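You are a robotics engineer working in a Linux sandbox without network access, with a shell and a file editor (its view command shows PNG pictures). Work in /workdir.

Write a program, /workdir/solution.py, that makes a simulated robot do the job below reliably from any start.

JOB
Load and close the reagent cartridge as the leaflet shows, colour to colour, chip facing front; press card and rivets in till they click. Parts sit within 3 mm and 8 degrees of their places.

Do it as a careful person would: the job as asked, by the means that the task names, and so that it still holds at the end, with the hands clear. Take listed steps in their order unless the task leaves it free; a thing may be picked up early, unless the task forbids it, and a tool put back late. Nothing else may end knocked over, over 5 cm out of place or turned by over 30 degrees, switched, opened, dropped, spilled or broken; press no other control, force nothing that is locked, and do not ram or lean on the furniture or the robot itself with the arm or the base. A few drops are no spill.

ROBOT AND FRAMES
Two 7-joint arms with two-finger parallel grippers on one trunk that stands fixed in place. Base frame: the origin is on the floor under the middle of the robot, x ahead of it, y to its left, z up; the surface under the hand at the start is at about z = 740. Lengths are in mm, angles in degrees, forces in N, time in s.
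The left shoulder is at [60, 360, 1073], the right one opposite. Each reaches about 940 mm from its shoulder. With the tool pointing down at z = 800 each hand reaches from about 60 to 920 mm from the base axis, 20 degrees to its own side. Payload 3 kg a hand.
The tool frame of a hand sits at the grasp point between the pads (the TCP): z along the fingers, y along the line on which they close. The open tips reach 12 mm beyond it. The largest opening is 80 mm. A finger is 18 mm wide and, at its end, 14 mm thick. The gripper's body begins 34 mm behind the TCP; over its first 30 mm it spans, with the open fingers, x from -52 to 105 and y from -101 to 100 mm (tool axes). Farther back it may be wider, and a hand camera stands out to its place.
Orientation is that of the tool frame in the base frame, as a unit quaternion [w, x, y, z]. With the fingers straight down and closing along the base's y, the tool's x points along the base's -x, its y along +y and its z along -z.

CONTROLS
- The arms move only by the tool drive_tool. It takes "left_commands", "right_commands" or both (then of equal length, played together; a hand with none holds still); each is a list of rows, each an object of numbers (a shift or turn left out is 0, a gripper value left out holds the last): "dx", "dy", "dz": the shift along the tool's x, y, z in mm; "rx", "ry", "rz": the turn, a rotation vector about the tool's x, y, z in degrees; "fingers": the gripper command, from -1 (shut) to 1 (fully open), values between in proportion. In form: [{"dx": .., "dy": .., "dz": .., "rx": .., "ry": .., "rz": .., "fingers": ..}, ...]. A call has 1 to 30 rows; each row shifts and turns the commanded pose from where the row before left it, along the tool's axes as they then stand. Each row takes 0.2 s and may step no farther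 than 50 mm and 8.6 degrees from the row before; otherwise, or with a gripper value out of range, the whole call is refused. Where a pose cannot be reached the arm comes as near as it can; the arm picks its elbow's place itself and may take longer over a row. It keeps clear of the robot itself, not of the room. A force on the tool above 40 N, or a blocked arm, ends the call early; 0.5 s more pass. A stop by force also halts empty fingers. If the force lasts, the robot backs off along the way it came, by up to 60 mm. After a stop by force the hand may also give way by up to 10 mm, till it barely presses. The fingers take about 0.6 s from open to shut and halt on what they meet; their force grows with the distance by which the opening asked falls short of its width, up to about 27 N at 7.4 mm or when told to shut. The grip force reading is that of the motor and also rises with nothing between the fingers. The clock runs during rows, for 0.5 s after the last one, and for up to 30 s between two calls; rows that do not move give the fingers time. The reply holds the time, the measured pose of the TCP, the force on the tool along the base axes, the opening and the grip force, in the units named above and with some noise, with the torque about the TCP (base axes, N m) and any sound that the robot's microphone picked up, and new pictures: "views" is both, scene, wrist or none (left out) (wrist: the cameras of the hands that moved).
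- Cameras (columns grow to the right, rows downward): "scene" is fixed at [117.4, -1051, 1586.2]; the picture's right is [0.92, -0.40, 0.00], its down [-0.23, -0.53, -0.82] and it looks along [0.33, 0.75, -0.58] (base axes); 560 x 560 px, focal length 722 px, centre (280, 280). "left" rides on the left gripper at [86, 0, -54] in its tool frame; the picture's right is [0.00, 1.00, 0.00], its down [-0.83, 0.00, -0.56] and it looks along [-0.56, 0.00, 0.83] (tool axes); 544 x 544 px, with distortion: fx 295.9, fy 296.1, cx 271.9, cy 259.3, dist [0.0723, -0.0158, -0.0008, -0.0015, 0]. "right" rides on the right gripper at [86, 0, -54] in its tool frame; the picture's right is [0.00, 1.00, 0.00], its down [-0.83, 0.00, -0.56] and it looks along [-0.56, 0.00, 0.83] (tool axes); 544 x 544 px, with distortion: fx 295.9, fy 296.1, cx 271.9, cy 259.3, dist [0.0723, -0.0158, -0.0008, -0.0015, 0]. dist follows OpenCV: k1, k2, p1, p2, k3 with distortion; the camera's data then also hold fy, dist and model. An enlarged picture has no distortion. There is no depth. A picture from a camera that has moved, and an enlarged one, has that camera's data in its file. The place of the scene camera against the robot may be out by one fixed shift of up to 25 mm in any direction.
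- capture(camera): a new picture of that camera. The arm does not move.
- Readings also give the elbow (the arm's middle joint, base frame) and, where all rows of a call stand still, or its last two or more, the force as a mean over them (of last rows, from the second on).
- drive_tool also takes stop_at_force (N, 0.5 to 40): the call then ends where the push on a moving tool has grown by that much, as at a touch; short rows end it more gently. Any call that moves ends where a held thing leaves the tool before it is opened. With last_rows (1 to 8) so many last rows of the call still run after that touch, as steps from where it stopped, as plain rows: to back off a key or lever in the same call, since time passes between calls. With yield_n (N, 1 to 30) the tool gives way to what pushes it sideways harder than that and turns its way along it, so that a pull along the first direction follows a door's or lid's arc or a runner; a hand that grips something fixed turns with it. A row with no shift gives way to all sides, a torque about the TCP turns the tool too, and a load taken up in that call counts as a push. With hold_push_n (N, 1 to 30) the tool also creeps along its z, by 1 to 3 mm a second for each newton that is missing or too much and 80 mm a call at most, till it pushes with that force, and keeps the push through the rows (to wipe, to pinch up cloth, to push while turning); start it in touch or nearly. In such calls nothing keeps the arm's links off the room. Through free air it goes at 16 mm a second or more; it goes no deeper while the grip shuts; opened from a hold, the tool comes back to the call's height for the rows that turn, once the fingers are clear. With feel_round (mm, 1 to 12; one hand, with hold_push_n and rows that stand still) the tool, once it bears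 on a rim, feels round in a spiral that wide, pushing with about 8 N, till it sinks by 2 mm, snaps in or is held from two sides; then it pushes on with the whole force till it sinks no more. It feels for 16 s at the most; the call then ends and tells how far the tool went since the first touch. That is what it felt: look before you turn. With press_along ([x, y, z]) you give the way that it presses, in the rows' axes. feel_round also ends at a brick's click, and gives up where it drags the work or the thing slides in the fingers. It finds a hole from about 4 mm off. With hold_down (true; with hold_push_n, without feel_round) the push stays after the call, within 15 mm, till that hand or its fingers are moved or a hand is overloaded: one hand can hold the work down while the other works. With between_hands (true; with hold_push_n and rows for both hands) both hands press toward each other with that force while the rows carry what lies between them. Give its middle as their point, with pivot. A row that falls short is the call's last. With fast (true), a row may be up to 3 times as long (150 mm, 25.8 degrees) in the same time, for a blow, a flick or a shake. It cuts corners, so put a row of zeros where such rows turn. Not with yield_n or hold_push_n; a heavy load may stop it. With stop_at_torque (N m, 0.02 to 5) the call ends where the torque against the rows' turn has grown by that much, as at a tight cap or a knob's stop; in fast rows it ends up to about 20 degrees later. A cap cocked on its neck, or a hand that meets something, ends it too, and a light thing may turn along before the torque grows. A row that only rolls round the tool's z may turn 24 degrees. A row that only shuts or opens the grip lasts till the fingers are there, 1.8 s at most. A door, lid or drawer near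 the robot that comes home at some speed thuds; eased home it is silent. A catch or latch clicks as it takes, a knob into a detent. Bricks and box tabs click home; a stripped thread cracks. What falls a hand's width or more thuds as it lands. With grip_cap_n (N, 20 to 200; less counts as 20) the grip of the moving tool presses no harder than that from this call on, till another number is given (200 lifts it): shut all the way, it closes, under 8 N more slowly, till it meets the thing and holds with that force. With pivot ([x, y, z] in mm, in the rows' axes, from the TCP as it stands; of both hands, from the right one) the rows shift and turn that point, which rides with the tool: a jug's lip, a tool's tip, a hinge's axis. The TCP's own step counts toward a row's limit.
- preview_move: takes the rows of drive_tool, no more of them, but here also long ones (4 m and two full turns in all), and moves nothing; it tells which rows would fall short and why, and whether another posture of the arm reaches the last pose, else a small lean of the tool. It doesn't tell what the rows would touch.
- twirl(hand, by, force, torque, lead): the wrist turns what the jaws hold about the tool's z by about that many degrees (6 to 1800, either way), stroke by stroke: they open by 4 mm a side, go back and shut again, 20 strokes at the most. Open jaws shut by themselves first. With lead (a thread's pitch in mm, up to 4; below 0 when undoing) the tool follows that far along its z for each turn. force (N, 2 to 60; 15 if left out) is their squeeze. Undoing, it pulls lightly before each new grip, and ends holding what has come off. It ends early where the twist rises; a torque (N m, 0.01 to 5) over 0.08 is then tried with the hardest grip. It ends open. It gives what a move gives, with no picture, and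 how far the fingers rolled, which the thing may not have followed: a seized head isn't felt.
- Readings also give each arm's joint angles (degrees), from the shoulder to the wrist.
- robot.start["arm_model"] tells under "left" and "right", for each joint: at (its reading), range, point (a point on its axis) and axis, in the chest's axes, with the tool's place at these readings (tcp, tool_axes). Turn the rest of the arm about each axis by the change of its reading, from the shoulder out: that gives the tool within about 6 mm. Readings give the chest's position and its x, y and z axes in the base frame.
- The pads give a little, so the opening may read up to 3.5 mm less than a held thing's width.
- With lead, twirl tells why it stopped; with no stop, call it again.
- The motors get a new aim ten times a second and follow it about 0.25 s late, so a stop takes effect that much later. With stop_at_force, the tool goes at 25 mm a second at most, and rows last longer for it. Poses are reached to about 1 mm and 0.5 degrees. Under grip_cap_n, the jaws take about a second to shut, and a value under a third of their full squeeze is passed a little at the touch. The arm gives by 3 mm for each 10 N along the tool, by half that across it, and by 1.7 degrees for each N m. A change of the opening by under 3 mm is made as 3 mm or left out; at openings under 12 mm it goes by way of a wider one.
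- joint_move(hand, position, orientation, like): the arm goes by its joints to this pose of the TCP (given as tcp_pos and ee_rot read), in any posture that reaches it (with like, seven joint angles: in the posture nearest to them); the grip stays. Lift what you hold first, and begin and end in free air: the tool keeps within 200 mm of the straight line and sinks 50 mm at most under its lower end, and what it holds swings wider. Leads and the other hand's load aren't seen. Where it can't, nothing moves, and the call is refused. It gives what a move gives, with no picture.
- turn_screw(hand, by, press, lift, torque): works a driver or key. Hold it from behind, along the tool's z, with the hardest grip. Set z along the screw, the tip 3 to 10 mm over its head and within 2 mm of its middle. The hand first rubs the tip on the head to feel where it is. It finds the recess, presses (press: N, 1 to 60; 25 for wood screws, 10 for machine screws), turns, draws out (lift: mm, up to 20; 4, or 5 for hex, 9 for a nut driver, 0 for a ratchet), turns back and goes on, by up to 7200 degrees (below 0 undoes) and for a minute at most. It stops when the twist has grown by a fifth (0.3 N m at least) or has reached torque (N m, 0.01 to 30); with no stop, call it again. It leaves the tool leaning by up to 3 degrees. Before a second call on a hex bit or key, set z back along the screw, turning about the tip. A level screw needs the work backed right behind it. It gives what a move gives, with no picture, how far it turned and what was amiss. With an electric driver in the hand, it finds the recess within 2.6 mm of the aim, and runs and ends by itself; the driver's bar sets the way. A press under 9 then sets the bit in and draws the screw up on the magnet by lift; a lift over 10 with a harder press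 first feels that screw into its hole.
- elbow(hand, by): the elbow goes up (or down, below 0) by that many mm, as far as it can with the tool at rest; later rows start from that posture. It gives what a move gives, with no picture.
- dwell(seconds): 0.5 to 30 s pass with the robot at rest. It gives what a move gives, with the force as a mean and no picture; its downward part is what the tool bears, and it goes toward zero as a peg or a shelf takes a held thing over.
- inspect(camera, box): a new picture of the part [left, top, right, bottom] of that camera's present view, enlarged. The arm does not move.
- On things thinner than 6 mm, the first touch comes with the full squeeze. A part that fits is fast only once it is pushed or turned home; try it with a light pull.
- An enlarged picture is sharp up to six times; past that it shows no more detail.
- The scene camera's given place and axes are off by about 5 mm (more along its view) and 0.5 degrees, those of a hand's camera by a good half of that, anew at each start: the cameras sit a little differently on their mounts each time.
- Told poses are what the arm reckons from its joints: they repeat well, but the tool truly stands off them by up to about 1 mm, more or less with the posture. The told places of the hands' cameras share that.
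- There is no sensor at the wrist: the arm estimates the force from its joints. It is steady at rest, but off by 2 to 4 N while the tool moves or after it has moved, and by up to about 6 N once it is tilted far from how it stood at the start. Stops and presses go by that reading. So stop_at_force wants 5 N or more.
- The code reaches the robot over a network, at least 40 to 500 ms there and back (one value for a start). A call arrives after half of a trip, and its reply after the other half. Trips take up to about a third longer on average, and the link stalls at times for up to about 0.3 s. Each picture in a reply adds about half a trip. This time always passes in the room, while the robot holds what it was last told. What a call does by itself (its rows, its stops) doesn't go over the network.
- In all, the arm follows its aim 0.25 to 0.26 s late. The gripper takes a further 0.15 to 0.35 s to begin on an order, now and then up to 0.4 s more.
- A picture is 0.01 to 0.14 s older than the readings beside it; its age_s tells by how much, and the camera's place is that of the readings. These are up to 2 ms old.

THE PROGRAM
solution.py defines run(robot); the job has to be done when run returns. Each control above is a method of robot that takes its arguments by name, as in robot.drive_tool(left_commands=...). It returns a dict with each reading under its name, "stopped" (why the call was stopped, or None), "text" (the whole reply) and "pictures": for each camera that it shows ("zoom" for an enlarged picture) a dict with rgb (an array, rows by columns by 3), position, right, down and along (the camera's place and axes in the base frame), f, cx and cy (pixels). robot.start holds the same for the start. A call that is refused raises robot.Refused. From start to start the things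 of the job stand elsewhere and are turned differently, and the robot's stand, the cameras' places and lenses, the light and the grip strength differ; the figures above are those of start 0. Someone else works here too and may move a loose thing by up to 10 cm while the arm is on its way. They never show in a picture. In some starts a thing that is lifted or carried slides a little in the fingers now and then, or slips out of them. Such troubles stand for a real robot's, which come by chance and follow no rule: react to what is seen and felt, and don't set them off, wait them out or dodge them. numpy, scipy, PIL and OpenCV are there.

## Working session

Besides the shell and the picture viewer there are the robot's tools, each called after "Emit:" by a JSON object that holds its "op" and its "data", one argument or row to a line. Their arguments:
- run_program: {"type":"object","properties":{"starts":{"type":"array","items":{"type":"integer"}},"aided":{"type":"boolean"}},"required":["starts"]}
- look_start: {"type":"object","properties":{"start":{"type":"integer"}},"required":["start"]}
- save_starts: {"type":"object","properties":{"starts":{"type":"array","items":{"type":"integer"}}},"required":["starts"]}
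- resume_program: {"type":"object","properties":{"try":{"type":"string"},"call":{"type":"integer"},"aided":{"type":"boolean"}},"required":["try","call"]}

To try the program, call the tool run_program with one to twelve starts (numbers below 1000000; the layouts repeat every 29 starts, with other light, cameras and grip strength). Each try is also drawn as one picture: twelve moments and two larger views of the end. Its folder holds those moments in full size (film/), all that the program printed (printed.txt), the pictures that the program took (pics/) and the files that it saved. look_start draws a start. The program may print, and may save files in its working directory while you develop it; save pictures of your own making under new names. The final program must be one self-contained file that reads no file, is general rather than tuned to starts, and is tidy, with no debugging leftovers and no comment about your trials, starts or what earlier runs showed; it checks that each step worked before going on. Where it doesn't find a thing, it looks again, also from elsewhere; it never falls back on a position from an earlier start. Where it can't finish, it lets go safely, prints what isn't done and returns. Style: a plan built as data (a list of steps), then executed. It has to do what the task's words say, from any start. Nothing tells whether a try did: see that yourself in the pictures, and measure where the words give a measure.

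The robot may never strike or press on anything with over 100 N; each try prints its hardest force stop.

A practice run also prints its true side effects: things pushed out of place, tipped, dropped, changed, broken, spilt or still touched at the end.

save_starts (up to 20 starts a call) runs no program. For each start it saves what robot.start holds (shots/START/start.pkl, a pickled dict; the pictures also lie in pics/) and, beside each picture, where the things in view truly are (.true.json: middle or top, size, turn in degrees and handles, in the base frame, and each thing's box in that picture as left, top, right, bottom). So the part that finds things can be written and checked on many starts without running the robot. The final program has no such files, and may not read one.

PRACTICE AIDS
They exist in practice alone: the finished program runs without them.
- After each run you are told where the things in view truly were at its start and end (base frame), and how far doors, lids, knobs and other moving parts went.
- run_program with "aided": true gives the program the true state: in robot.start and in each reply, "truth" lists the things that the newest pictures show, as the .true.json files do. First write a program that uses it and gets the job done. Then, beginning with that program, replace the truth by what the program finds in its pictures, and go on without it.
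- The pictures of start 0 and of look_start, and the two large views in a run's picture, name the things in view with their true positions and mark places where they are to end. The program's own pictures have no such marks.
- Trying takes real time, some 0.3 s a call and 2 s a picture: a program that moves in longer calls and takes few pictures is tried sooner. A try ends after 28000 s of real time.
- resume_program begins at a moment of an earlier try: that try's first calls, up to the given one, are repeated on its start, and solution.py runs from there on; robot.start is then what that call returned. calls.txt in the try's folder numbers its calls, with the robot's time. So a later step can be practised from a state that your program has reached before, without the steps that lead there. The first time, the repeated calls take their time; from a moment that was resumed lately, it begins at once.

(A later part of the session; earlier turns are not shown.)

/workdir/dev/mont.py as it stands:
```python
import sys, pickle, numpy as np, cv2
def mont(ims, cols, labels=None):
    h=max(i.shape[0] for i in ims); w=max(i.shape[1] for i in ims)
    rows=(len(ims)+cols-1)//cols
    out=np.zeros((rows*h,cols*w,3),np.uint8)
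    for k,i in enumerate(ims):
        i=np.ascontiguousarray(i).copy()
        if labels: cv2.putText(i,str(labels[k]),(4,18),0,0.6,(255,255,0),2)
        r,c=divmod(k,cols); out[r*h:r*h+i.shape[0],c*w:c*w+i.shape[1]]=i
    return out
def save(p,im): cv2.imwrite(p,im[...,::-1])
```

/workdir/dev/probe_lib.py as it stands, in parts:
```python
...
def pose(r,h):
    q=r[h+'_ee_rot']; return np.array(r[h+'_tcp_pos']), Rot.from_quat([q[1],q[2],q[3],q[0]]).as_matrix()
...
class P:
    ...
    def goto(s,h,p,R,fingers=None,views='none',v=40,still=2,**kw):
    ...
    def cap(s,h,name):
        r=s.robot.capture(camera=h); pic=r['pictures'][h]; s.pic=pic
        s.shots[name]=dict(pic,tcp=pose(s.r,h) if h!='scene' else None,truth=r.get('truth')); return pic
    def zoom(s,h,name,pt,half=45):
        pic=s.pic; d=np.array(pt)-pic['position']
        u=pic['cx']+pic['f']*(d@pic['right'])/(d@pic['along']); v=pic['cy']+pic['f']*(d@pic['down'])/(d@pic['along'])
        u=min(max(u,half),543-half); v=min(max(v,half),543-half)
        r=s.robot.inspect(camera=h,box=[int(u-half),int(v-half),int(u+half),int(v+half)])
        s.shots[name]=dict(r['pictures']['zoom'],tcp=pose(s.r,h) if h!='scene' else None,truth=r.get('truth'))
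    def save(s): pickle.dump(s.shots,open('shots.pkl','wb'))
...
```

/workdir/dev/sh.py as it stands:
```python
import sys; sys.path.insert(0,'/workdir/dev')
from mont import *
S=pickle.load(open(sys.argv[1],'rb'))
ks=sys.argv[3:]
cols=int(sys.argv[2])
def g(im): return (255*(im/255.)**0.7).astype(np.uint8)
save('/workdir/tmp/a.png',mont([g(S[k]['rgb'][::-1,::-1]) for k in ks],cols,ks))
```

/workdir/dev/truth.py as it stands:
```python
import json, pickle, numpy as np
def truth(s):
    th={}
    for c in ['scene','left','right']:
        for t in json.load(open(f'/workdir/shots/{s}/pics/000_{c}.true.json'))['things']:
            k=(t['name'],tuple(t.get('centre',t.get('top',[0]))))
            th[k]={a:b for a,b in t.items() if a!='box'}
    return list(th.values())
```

View /workdir/tmp/b.png

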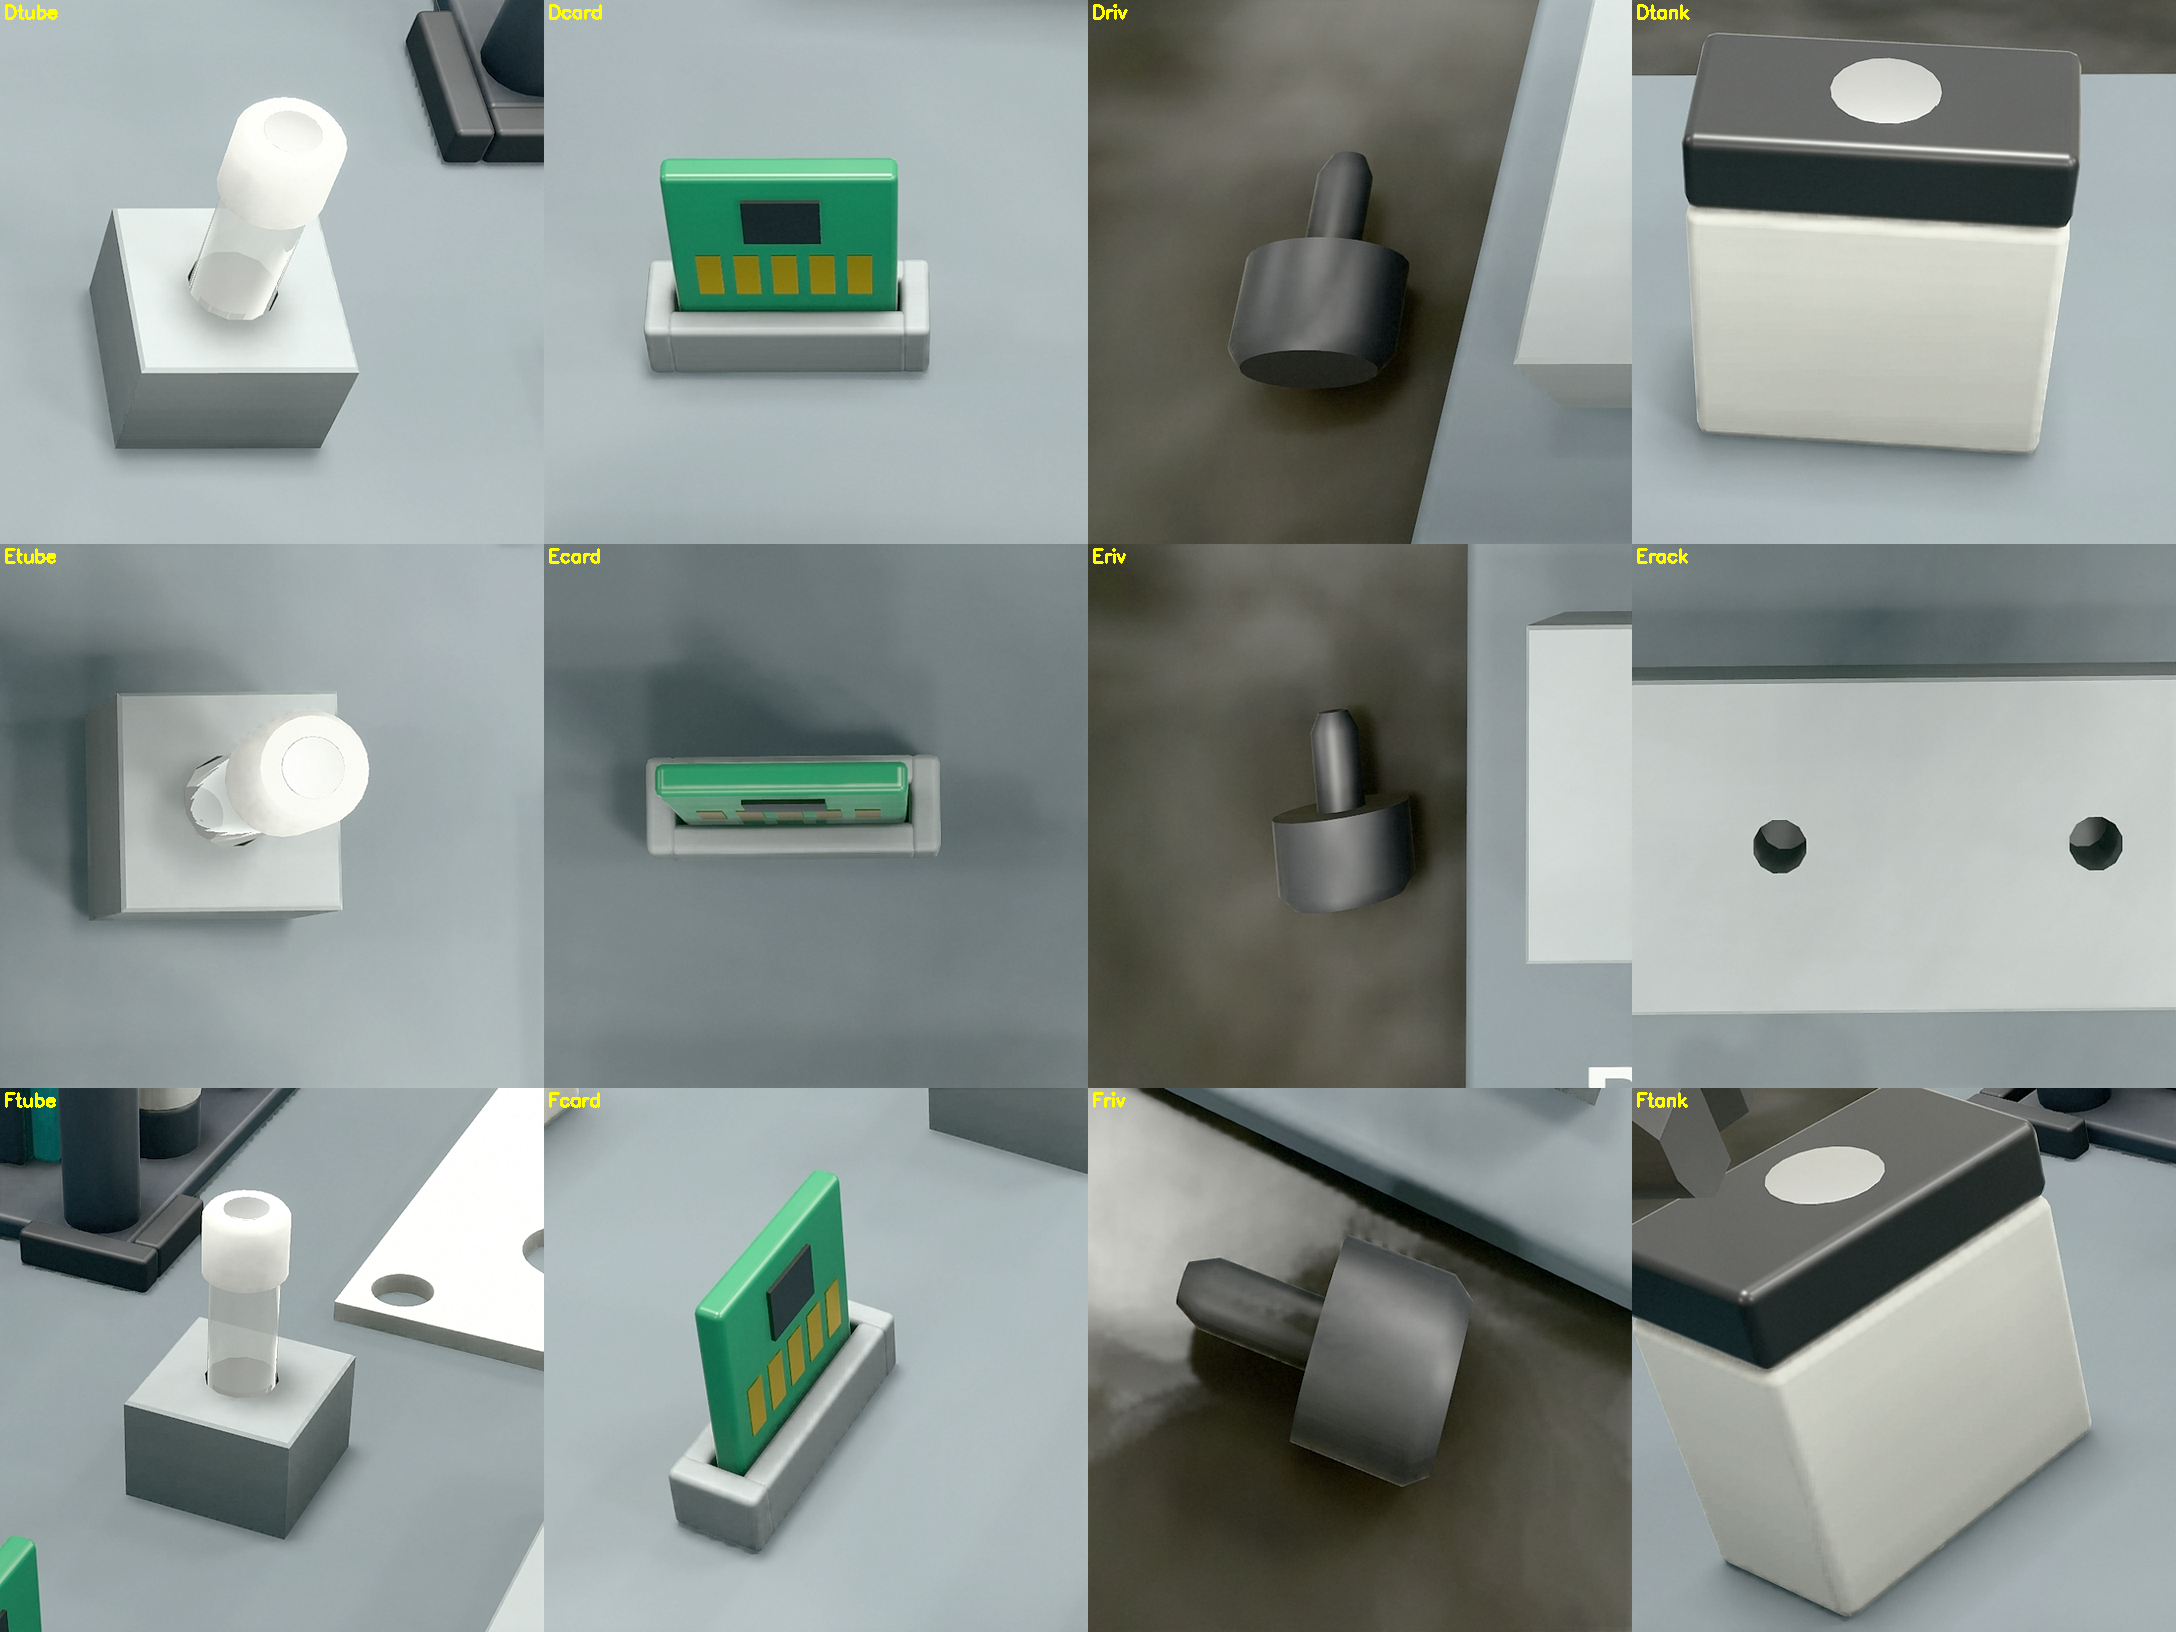

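View /workdir/tmp/a.png

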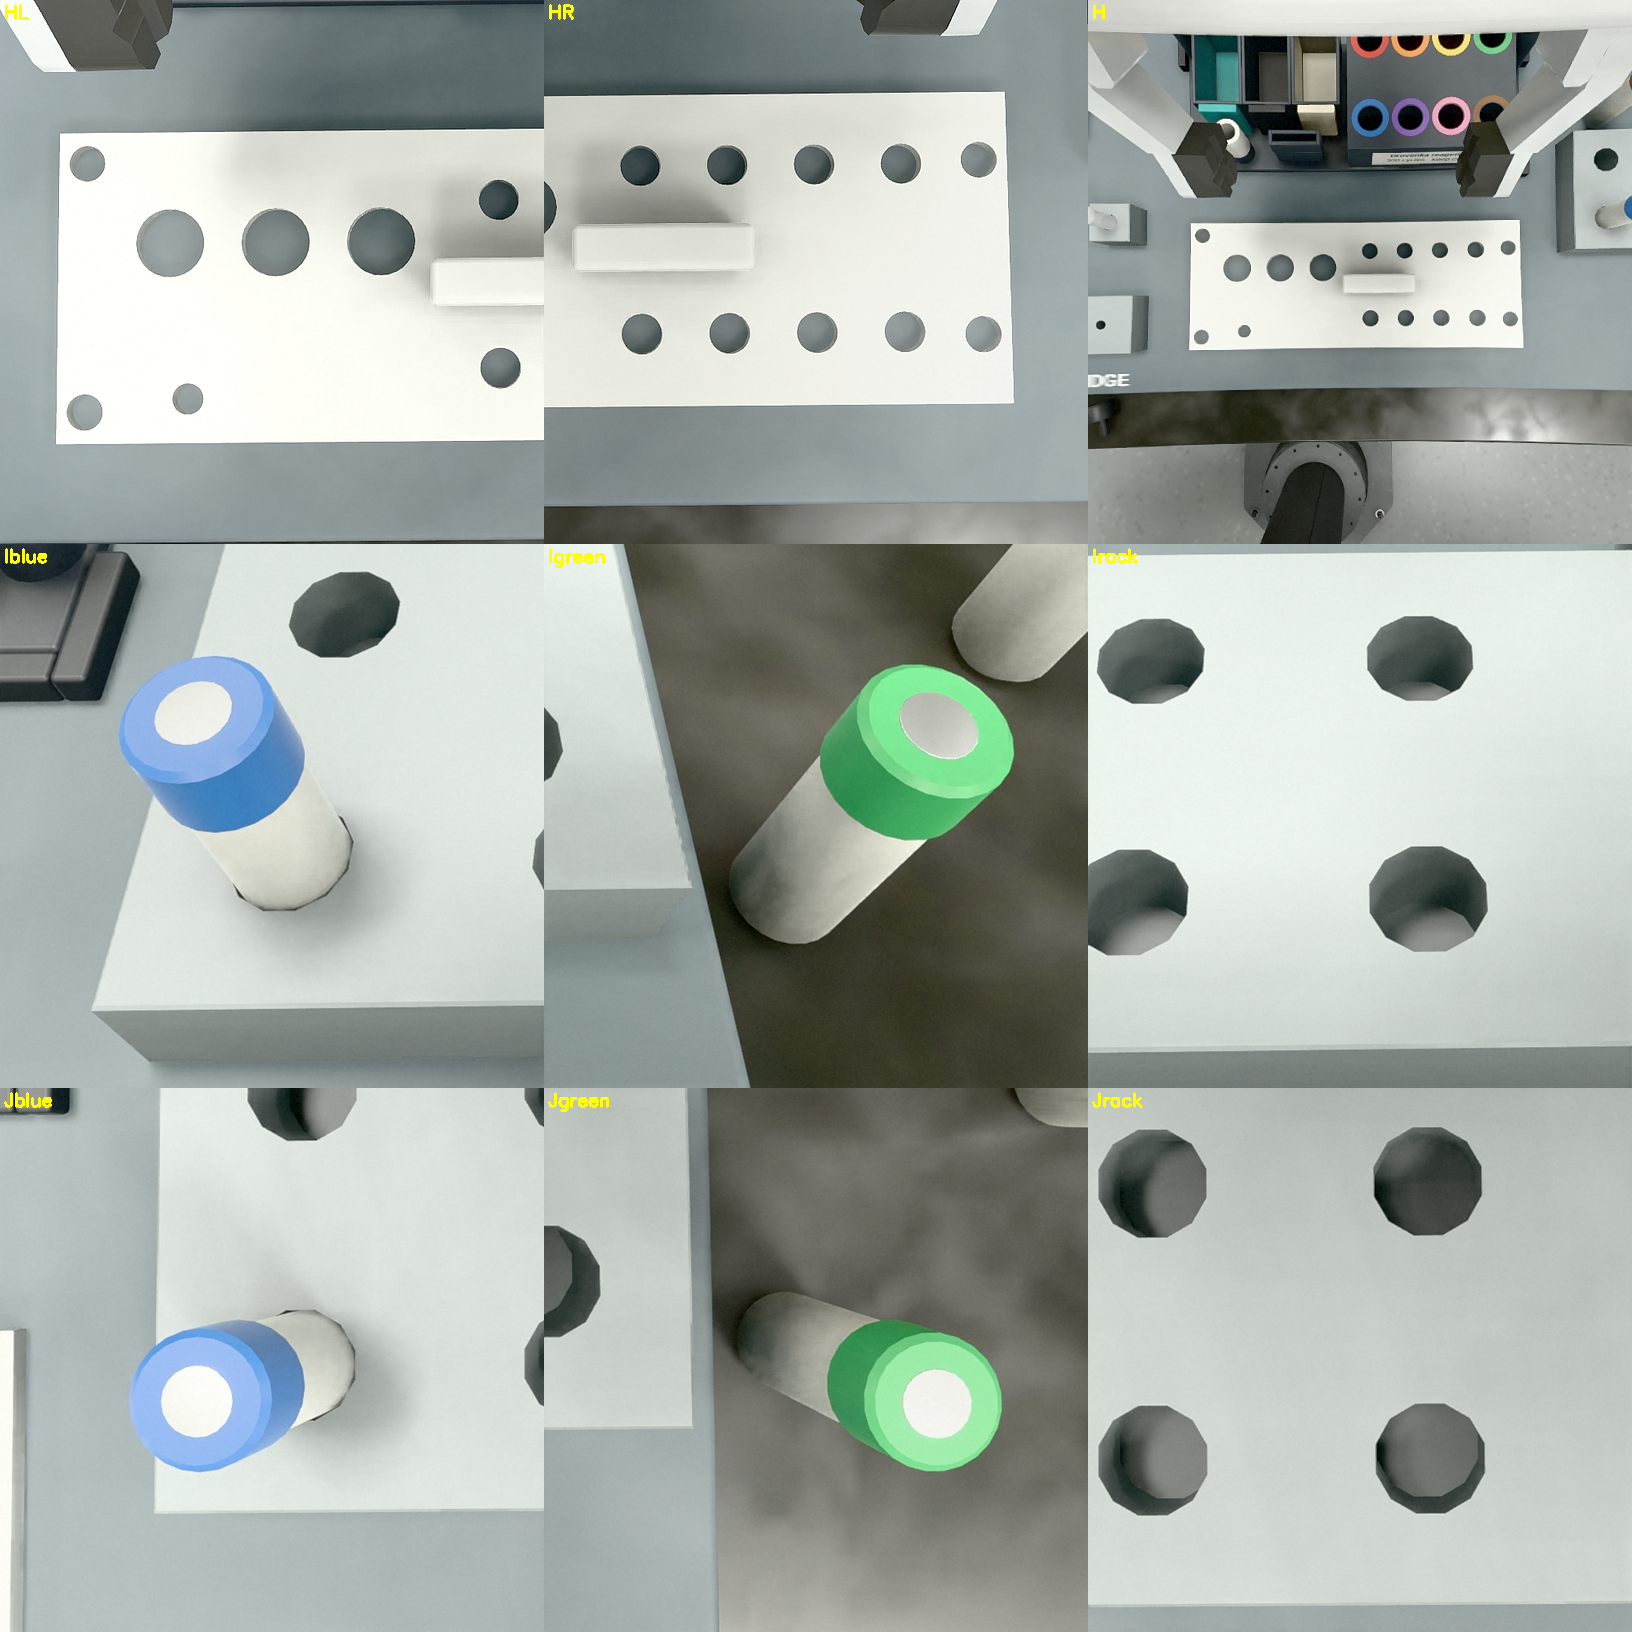

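```bash
cd /workdir; cp dev/probe_lib.py solution.py; cat >> solution.py <<'E'
def run(robot):
    p=P(robot)
    S=robot.start['pictures']['scene']['position']
    T=np.array([560,-300,950.])
    v=(T-S)/np.linalg.norm(T-S)
    z=np.array([0,0,-1.]); z=z-v*(z@v); z/=np.linalg.norm(z)
    def shots(nm):
        p.cap('scene',nm); t,R=pose(p.r,'right')
        p.zoom('scene',nm+'1',t-R[:,2]*60,100)
        p.zoom('scene',nm+'2',t-R[:,2]*15,46)
        p.zoom('scene',nm+'3',t-R[:,2]*150,190)
    p.goto('right',T,np.c_[np.cross(v,z),v,z]); shots('side')
    p.goto('right',T,np.c_[-v,np.cross(z,-v),z]); shots('front')
    p.goto('right',T,np.c_[-v,np.cross(z,-v),z],fingers=-0.5,still=6); shots('front20')
    p.cap('right','f20'); t,R=pose(p.r,'right'); p.zoom('right','f20z',t,90)
    p.goto('right',T,np.c_[-v,np.cross(z,-v),z],fingers=-1,still=6); shots('front0')
    p.cap('right','f0'); t,R=pose(p.r,'right'); p.zoom('right','f0z',t,60)
    p.goto('right',T,np.c_[np.cross(v,z),v,z]); shots('side0')
    p.goto('right',T,np.c_[v,np.cross(z,v),z],fingers=1); shots('back')
    p.cap('right','f80'); t,R=pose(p.r,'right'); p.zoom('right','f80a',t+R[:,1]*45,70); p.zoom('right','f80b',t-R[:,1]*45,70)
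    p.save()
E
```

```text
(no output)
```

Emit:
{"op": "run_program", "data": {
  "starts": [0]
}}

```text
start 0: the program ran to its end; ended at 32 s after 37 calls; force stops 0; side effects: none; picture: runs/005_start0/film.png
truly, at the start (base frame, mm): red reagent vial middle [669.0, -470.0, 767.0], turned 48.0 degrees; orange reagent vial middle [765.0, -281.0, 775.0], turned 89.0 degrees; yellow reagent vial middle [757.0, -241.0, 775.0], turned -107.0 degrees; green reagent vial middle [622.0, -427.0, 767.0], turned 28.0 degrees; blue reagent vial middle [619.0, -256.0, 777.0], turned -85.0 degrees; purple reagent vial middle [773.0, -355.0, 775.0], turned -177.0 degrees; pink reagent vial middle [706.0, -376.0, 775.0], turned 171.0 degrees; brown reagent vial middle [701.0, -254.0, 775.0], turned -88.0 degrees; teal buffer tank middle [475.0, 349.0, 767.0], turned 70.0 degrees; black buffer tank middle [666.0, 170.0, 775.0], turned 180.0 degrees; cream buffer tank middle [555.0, 316.0, 767.0], turned -3.0 degrees; white pooled library tube middle [586.0, 105.0, 772.0], turned -85.0 degrees; cartridge cover middle [556.0, -79.0, 760.0], turned -85.0 degrees; green chip card middle [578.0, 189.0, 766.0], turned -85.0 degrees; push rivet middle [491.0, 273.0, 748.0], turned 101.0 degrees; push rivet middle [653.0, 337.0, 749.0], turned 31.0 degrees
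truly, at the end (base frame, mm): red reagent vial middle [669.0, -470.0, 767.0], turned 48.0 degrees; orange reagent vial middle [765.0, -281.0, 775.0], turned 89.0 degrees; yellow reagent vial middle [757.0, -241.0, 775.0], turned -107.0 degrees; green reagent vial middle [622.0, -427.0, 767.0], turned 28.0 degrees; blue reagent vial middle [619.0, -256.0, 777.0], turned -85.0 degrees; purple reagent vial middle [773.0, -355.0, 775.0], turned -177.0 degrees; pink reagent vial middle [706.0, -376.0, 775.0], turned 171.0 degrees; brown reagent vial middle [701.0, -254.0, 775.0], turned -88.0 degrees; teal buffer tank middle [475.0, 349.0, 767.0], turned 70.0 degrees; black buffer tank middle [666.0, 170.0, 775.0], turned 180.0 degrees; cream buffer tank middle [555.0, 316.0, 767.0], turned -3.0 degrees; white pooled library tube middle [586.0, 105.0, 772.0], turned -85.0 degrees; cartridge cover middle [556.0, -79.0, 760.0], turned -85.0 degrees; green chip card middle [578.0, 189.0, 766.0], turned -85.0 degrees; push rivet middle [491.0, 273.0, 748.0], turned 101.0 degrees; push rivet middle [653.0, 337.0, 749.0], turned 31.0 degrees
right [ 560. -300.  950.] -> [ 559.8 -299.6  949.8] ang err 0.25 F [-0.5, 0.3, 0.4] w 79.9 0.1 None [4.0, 16.6, 12.4, 115.1, -27.9, 78.8, 60.1]
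right [ 560. -300.  950.] -> [ 559.7 -299.9  950.3] ang err 0.20 F [-1.6, -1.1, 0.0] w 79.9 0.0 None [-3.2, 17.2, 20.0, 114.8, -29.4, 79.8, -28.7]
right [ 560. -300.  950.] -> [ 560.8 -300.2  950. ] ang err 0.23 F [-1.3, -1.5, 0.2] w 20.0 0.1 None [-3.2, 17.4, 20.0, 114.6, -29.5, 79.9, -28.7]
right [ 560. -300.  950.] -> [ 559.5 -299.7  949.7] ang err 0.22 F [0.8, -2.5, 0.5] w 0.0 21.0 None [-3.1, 17.1, 20.0, 115.1, -29.6, 79.5, -28.3]
right [ 560. -300.  950.] -> [ 559.7 -299.7  949.8] ang err 0.25 F [-0.5, -2.3, 0.9] w 0.0 20.9 None [5.4, 16.5, 10.9, 115.1, -27.2, 78.5, 59.9]
right [ 560. -300.  950.] -> [ 560.2 -299.6  949.8] ang err 0.23 F [-1.0, -2.0, -0.4] w 79.9 0.1 None [80.6, 43.4, -73.1, 115.9, 12.6, 74.0, 118.8]
```

```bash
cd /workdir; cat > dev/handgrid.py <<'E'
import sys; sys.path.insert(0,'/workdir/dev')
from mont import *
S=pickle.load(open(sys.argv[1],'rb'))
def ortho(pic,t,U,V,u0,u1,v0,v1,sc,step):
    us=np.arange(u0,u1,1/sc); vs=np.arange(v0,v1,1/sc)
    X=t+us[None,:,None]*U+vs[:,None,None]*V-pic['position']
    z=X@pic['along']
    im=cv2.remap(pic['rgb'],(pic['cx']+pic['f']*(X@pic['right'])/z).astype('f4'),(pic['cy']+pic['f']*(X@pic['down'])/z).astype('f4'),cv2.INTER_CUBIC)
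    o=im.copy()
    for u in range(int(np.ceil(u0/step))*step,u1,step):
        cv2.line(o,(int((u-u0)*sc),0),(int((u-u0)*sc),9999),(255,0,0) if u==0 else (0,160,255),1)
    for v in range(int(np.ceil(v0/step))*step,v1,step):
        cv2.line(o,(0,int((v-v0)*sc)),(9999,int((v-v0)*sc)),(255,0,0) if v==0 else (0,160,255),1)
    im=cv2.addWeighted(im,.65,o,.35,0)
    for u in range(int(np.ceil(u0/step))*step,u1,step): cv2.putText(im,str(u),(int((u-u0)*sc)-8,12),0,.35,(255,255,0),1)
    for v in range(int(np.ceil(v0/step))*step,v1,step): cv2.putText(im,str(v),(0,int((v-v0)*sc)+3),0,.35,(255,255,0),1)
    return im
T=np.array([560,-300,950.]); C=S['side']['position']
v=(T-C)/np.linalg.norm(T-C); z=np.array([0,0,-1.]); z=z-v*(z@v); z/=np.linalg.norm(z)
x=np.cross(v,z); y=np.cross(z,-v)
ims=[ortho(S['side01'],T,x,z,-110,130,-180,30,3,20),ortho(S['front1'],T,y,z,-120,120,-180,30,3,20),ortho(S['side3'],T,x,z,-180,180,-300,15,2,20),
 ortho(S['side02'],T,x,z,-60,60,-75,30,6,10),ortho(S['front2'],T,y,z,-40,80,-75,30,6,10),ortho(S['front02'],T,y,z,-60,60,-75,30,6,10)]
save('/workdir/tmp/a.png',mont(ims,3))
E
python3 dev/handgrid.py runs/005_start0/shots.pkl
```

```text
(no output)
```

View /workdir/tmp/a.png

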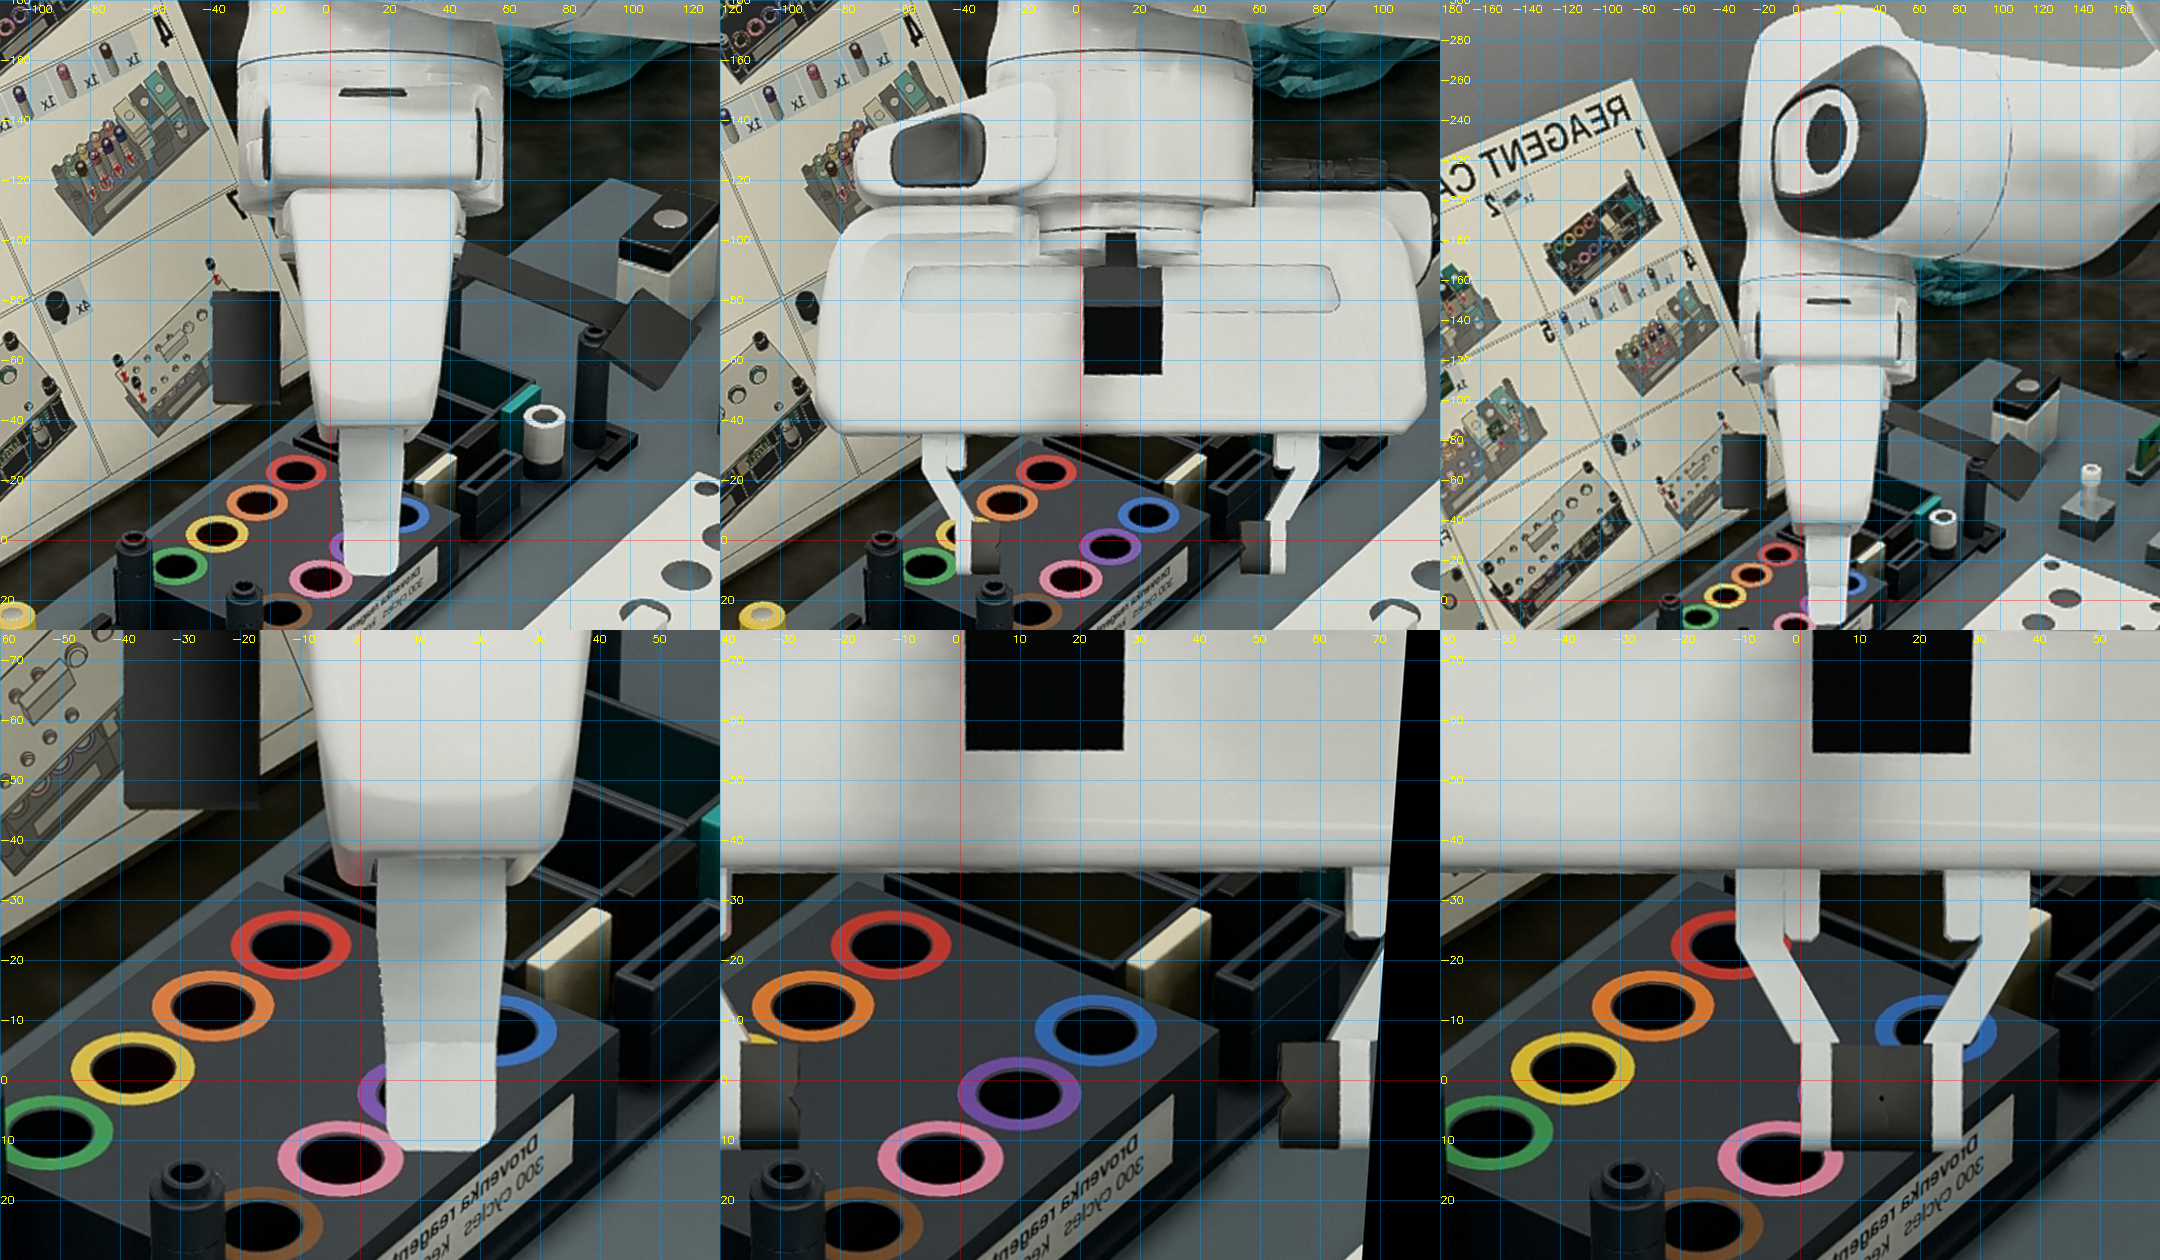

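```bash
cd /workdir
cat > dev/ba.py <<'E'
import sys; sys.path.insert(0,'/workdir/dev')
from mont import *
from scipy.spatial.transform import Rotation as Rot
from scipy.optimize import least_squares
def rz(a): return Rot.from_euler('z',a,degrees=True).as_matrix()
def cam(pic,he,dv=np.zeros(6)):
    R=np.array([pic['right'],pic['down'],pic['along']]); u,_,vt=np.linalg.svd(R); R=u@vt
    C=pic['position']+R.T@he[:3]
    R=Rot.from_rotvec(he[3:6],degrees=True).as_matrix()@R
    return C+dv[:3],R@Rot.from_rotvec(dv[3:],degrees=True).as_matrix()
def proj(pic,CR,X):
    q=(X-CR[0])@CR[1].T
    return q[...,:2]/q[...,2:]*pic['f']+[pic['cx'],pic['cy']]
def search(img,p,n,L,sign=None):
    s=np.arange(-L,L+.01,.5)
    t=np.c_[-n[:,1],n[:,0]]
    acc=0
    for o in (-1,0,1):
        P=(p+o*t)[:,None]+s[None,:,None]*n[:,None]
        acc=acc+cv2.remap(img,P[...,0].astype('f4'),P[...,1].astype('f4'),cv2.INTER_LINEAR,borderMode=cv2.BORDER_REPLICATE)/3
    d=acc[:,2:]-acc[:,:-2]; g=np.linalg.norm(d,axis=2)
    if sign is not None: g=g*np.where((sign!=0)[:,None],(d.sum(2)*sign[:,None]>0),1)
    k=(g*np.exp(-.5*(s[1:-1]/L)**2))[:,1:-1].argmax(1)+1; i=np.arange(len(p))
    a,b,c=g[i,k-1],g[i,k],g[i,k+1]
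    off=s[1:-1][k]+.5*np.clip(.5*(a-c)/np.minimum(a-2*b+c,-1e-6),-1,1)
    return off,b
def circ(c,r,n=36,a0=0,a1=360):
    a=np.radians(np.linspace(a0,a1,n,endpoint=False)); e=np.c_[np.cos(a),np.sin(a),0*a]
    return np.array(c)+r*e, e
def line(a,b,nrm,n=12):
    t=np.linspace(0,1,n)[:,None]; return np.array(a)*(1-t)+np.array(b)*t, np.tile(np.array(nrm,float),(n,1))
def fit(S,keys,par,free,model,Ls,pv=0.3):
    groups=sorted({k[0] for k in keys})
    for g in groups:
        for i in range(6): par.setdefault(f'v{g}{i}',0.)
    free=list(free)+([f'v{g}{i}' for g in groups for i in range(6)] if pv else [])
    imgs={k:cv2.GaussianBlur(S[k]['rgb'].astype('f4'),(0,0),.8) for k in keys}
    def CR(p,k): return cam(S[k],np.array([p[f'h{i}'] for i in range(6)]),np.array([p[f'v{k[0]}{i}'] for i in range(6)]))
    for L in Ls:
        X,N,sg,T=model(par); obs={}
        for k in keys:
            cr=CR(par,k); p=proj(S[k],cr,X); t=proj(S[k],cr,X+.01*T)-p; t/=np.linalg.norm(t,axis=1)[:,None]
            n=np.c_[-t[:,1],t[:,0]]; n*=np.sign(((proj(S[k],cr,X+.01*N)-p)*n).sum(1))[:,None]
            ok=np.where((p>4).all(1)&(p<540).all(1))[0]
            if len(ok)==0: continue
            sc=S[k]['f']/np.median((X[ok]-cr[0])@cr[1][2])
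            off,b=search(imgs[k],p[ok],n[ok],max(L*sc,2.5),sg[ok]); m=b>5
            obs[k]=(ok[m],(p[ok]+off[:,None]*n[ok])[m],n[ok][m],sc)
        def res(x,full=True):
            p=dict(par); p.update(zip(free,x)); X=model(p)[0]
            r=[((proj(S[k],CR(p,k),X[o[0]])-o[1])*o[2]).sum(1)/o[3]/max(.06,L/4) for k,o in obs.items()]
            r=np.concatenate(r)
            if not full: return r*max(.06,L/4)
            r=np.sign(r)*np.sqrt(np.log1p(r*r))
            return np.r_[r*.3,[p[f]/(pv if int(f[-1])<3 else pv/6) for f in free if f[0]=='v' and len(f)==3],[p[f]/(3 if int(f[-1])<3 else .3) for f in free if f[0]=='h' and len(f)==2]]
        x=least_squares(res,[par[f] for f in free],max_nfev=8,diff_step=None).x
        par.update(zip(free,x)); r=res(x,False)
    print('n',len(r),'med',np.median(abs(r)).round(3),{f:round(float(par[f]),2) for f in free if not (f[0]=='v' and len(f)==3)})
    print({g:[round(float(par[f'v{g}{i}']),2) for i in range(6)] for g in groups})
    return CR
def ortho(pic,CR,o,U,V,u0,u1,v0,v1,sc,step=10):
    us=np.arange(u0,u1,1/sc); vs=np.arange(v1,v0,-1/sc)
    p=proj(pic,CR,o+us[None,:,None]*U+vs[:,None,None]*V).astype('f4')
    im=cv2.remap(pic['rgb'],p[...,0],p[...,1],cv2.INTER_CUBIC); im=(255*(im/255.)**.7).astype('u1'); g=im.copy()
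    for u in range(int(np.ceil(u0/step))*step,u1,step): cv2.line(g,(round((u-u0)*sc),0),(round((u-u0)*sc),9999),(255,0,0),1)
    for v in range(int(np.ceil(v0/step))*step,v1,step): cv2.line(g,(0,round((v1-v)*sc)),(9999,round((v1-v)*sc)),(255,0,0),1)
    im=cv2.addWeighted(im,.7,g,.3,0)
    for u in range(int(np.ceil(u0/step))*step,u1,step): cv2.putText(im,str(u),(int((u-u0)*sc)-10,12),0,.4,(255,255,0),1)
    for v in range(int(np.ceil(v0/step))*step,v1,step): cv2.putText(im,str(v),(0,int((v1-v)*sc)+3),0,.4,(255,255,0),1)
    return im
def overlay(S,k,CR,X):
    im=(255*(S[k]['rgb']/255.)**.7).astype('u1')
    for q in proj(S[k],CR,X):
        if abs(q).max()<1e4: cv2.circle(im,(int(round(q[0]*16)),int(round(q[1]*16))),14,(255,0,0),-1,cv2.LINE_AA,4)
    return im[::-1,::-1]
E
cat > tmp/o1.py <<'E'
import sys; sys.path.insert(0,'/workdir/dev')
from ba import *
S=pickle.load(open('runs/004_start0/shots.pkl','rb'))
R=rz(-85); z=np.zeros(6)
ims=[]
for g,o in (('B',[697,-66,780]),('A',[697,-66,780]),('H',[556,-79,752])):
    ims.append(ortho(S[g+'L'],cam(S[g+'L'],z),np.array(o),R[:,0],R[:,1],-140,0,-60,60,4))
    ims.append(ortho(S[g+'R'],cam(S[g+'R'],z),np.array(o),R[:,0],R[:,1],0,140,-60,60,4))
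save('tmp/a.png',mont(ims,2))
E
python3 tmp/o1.py
```

```text
(no output)
```

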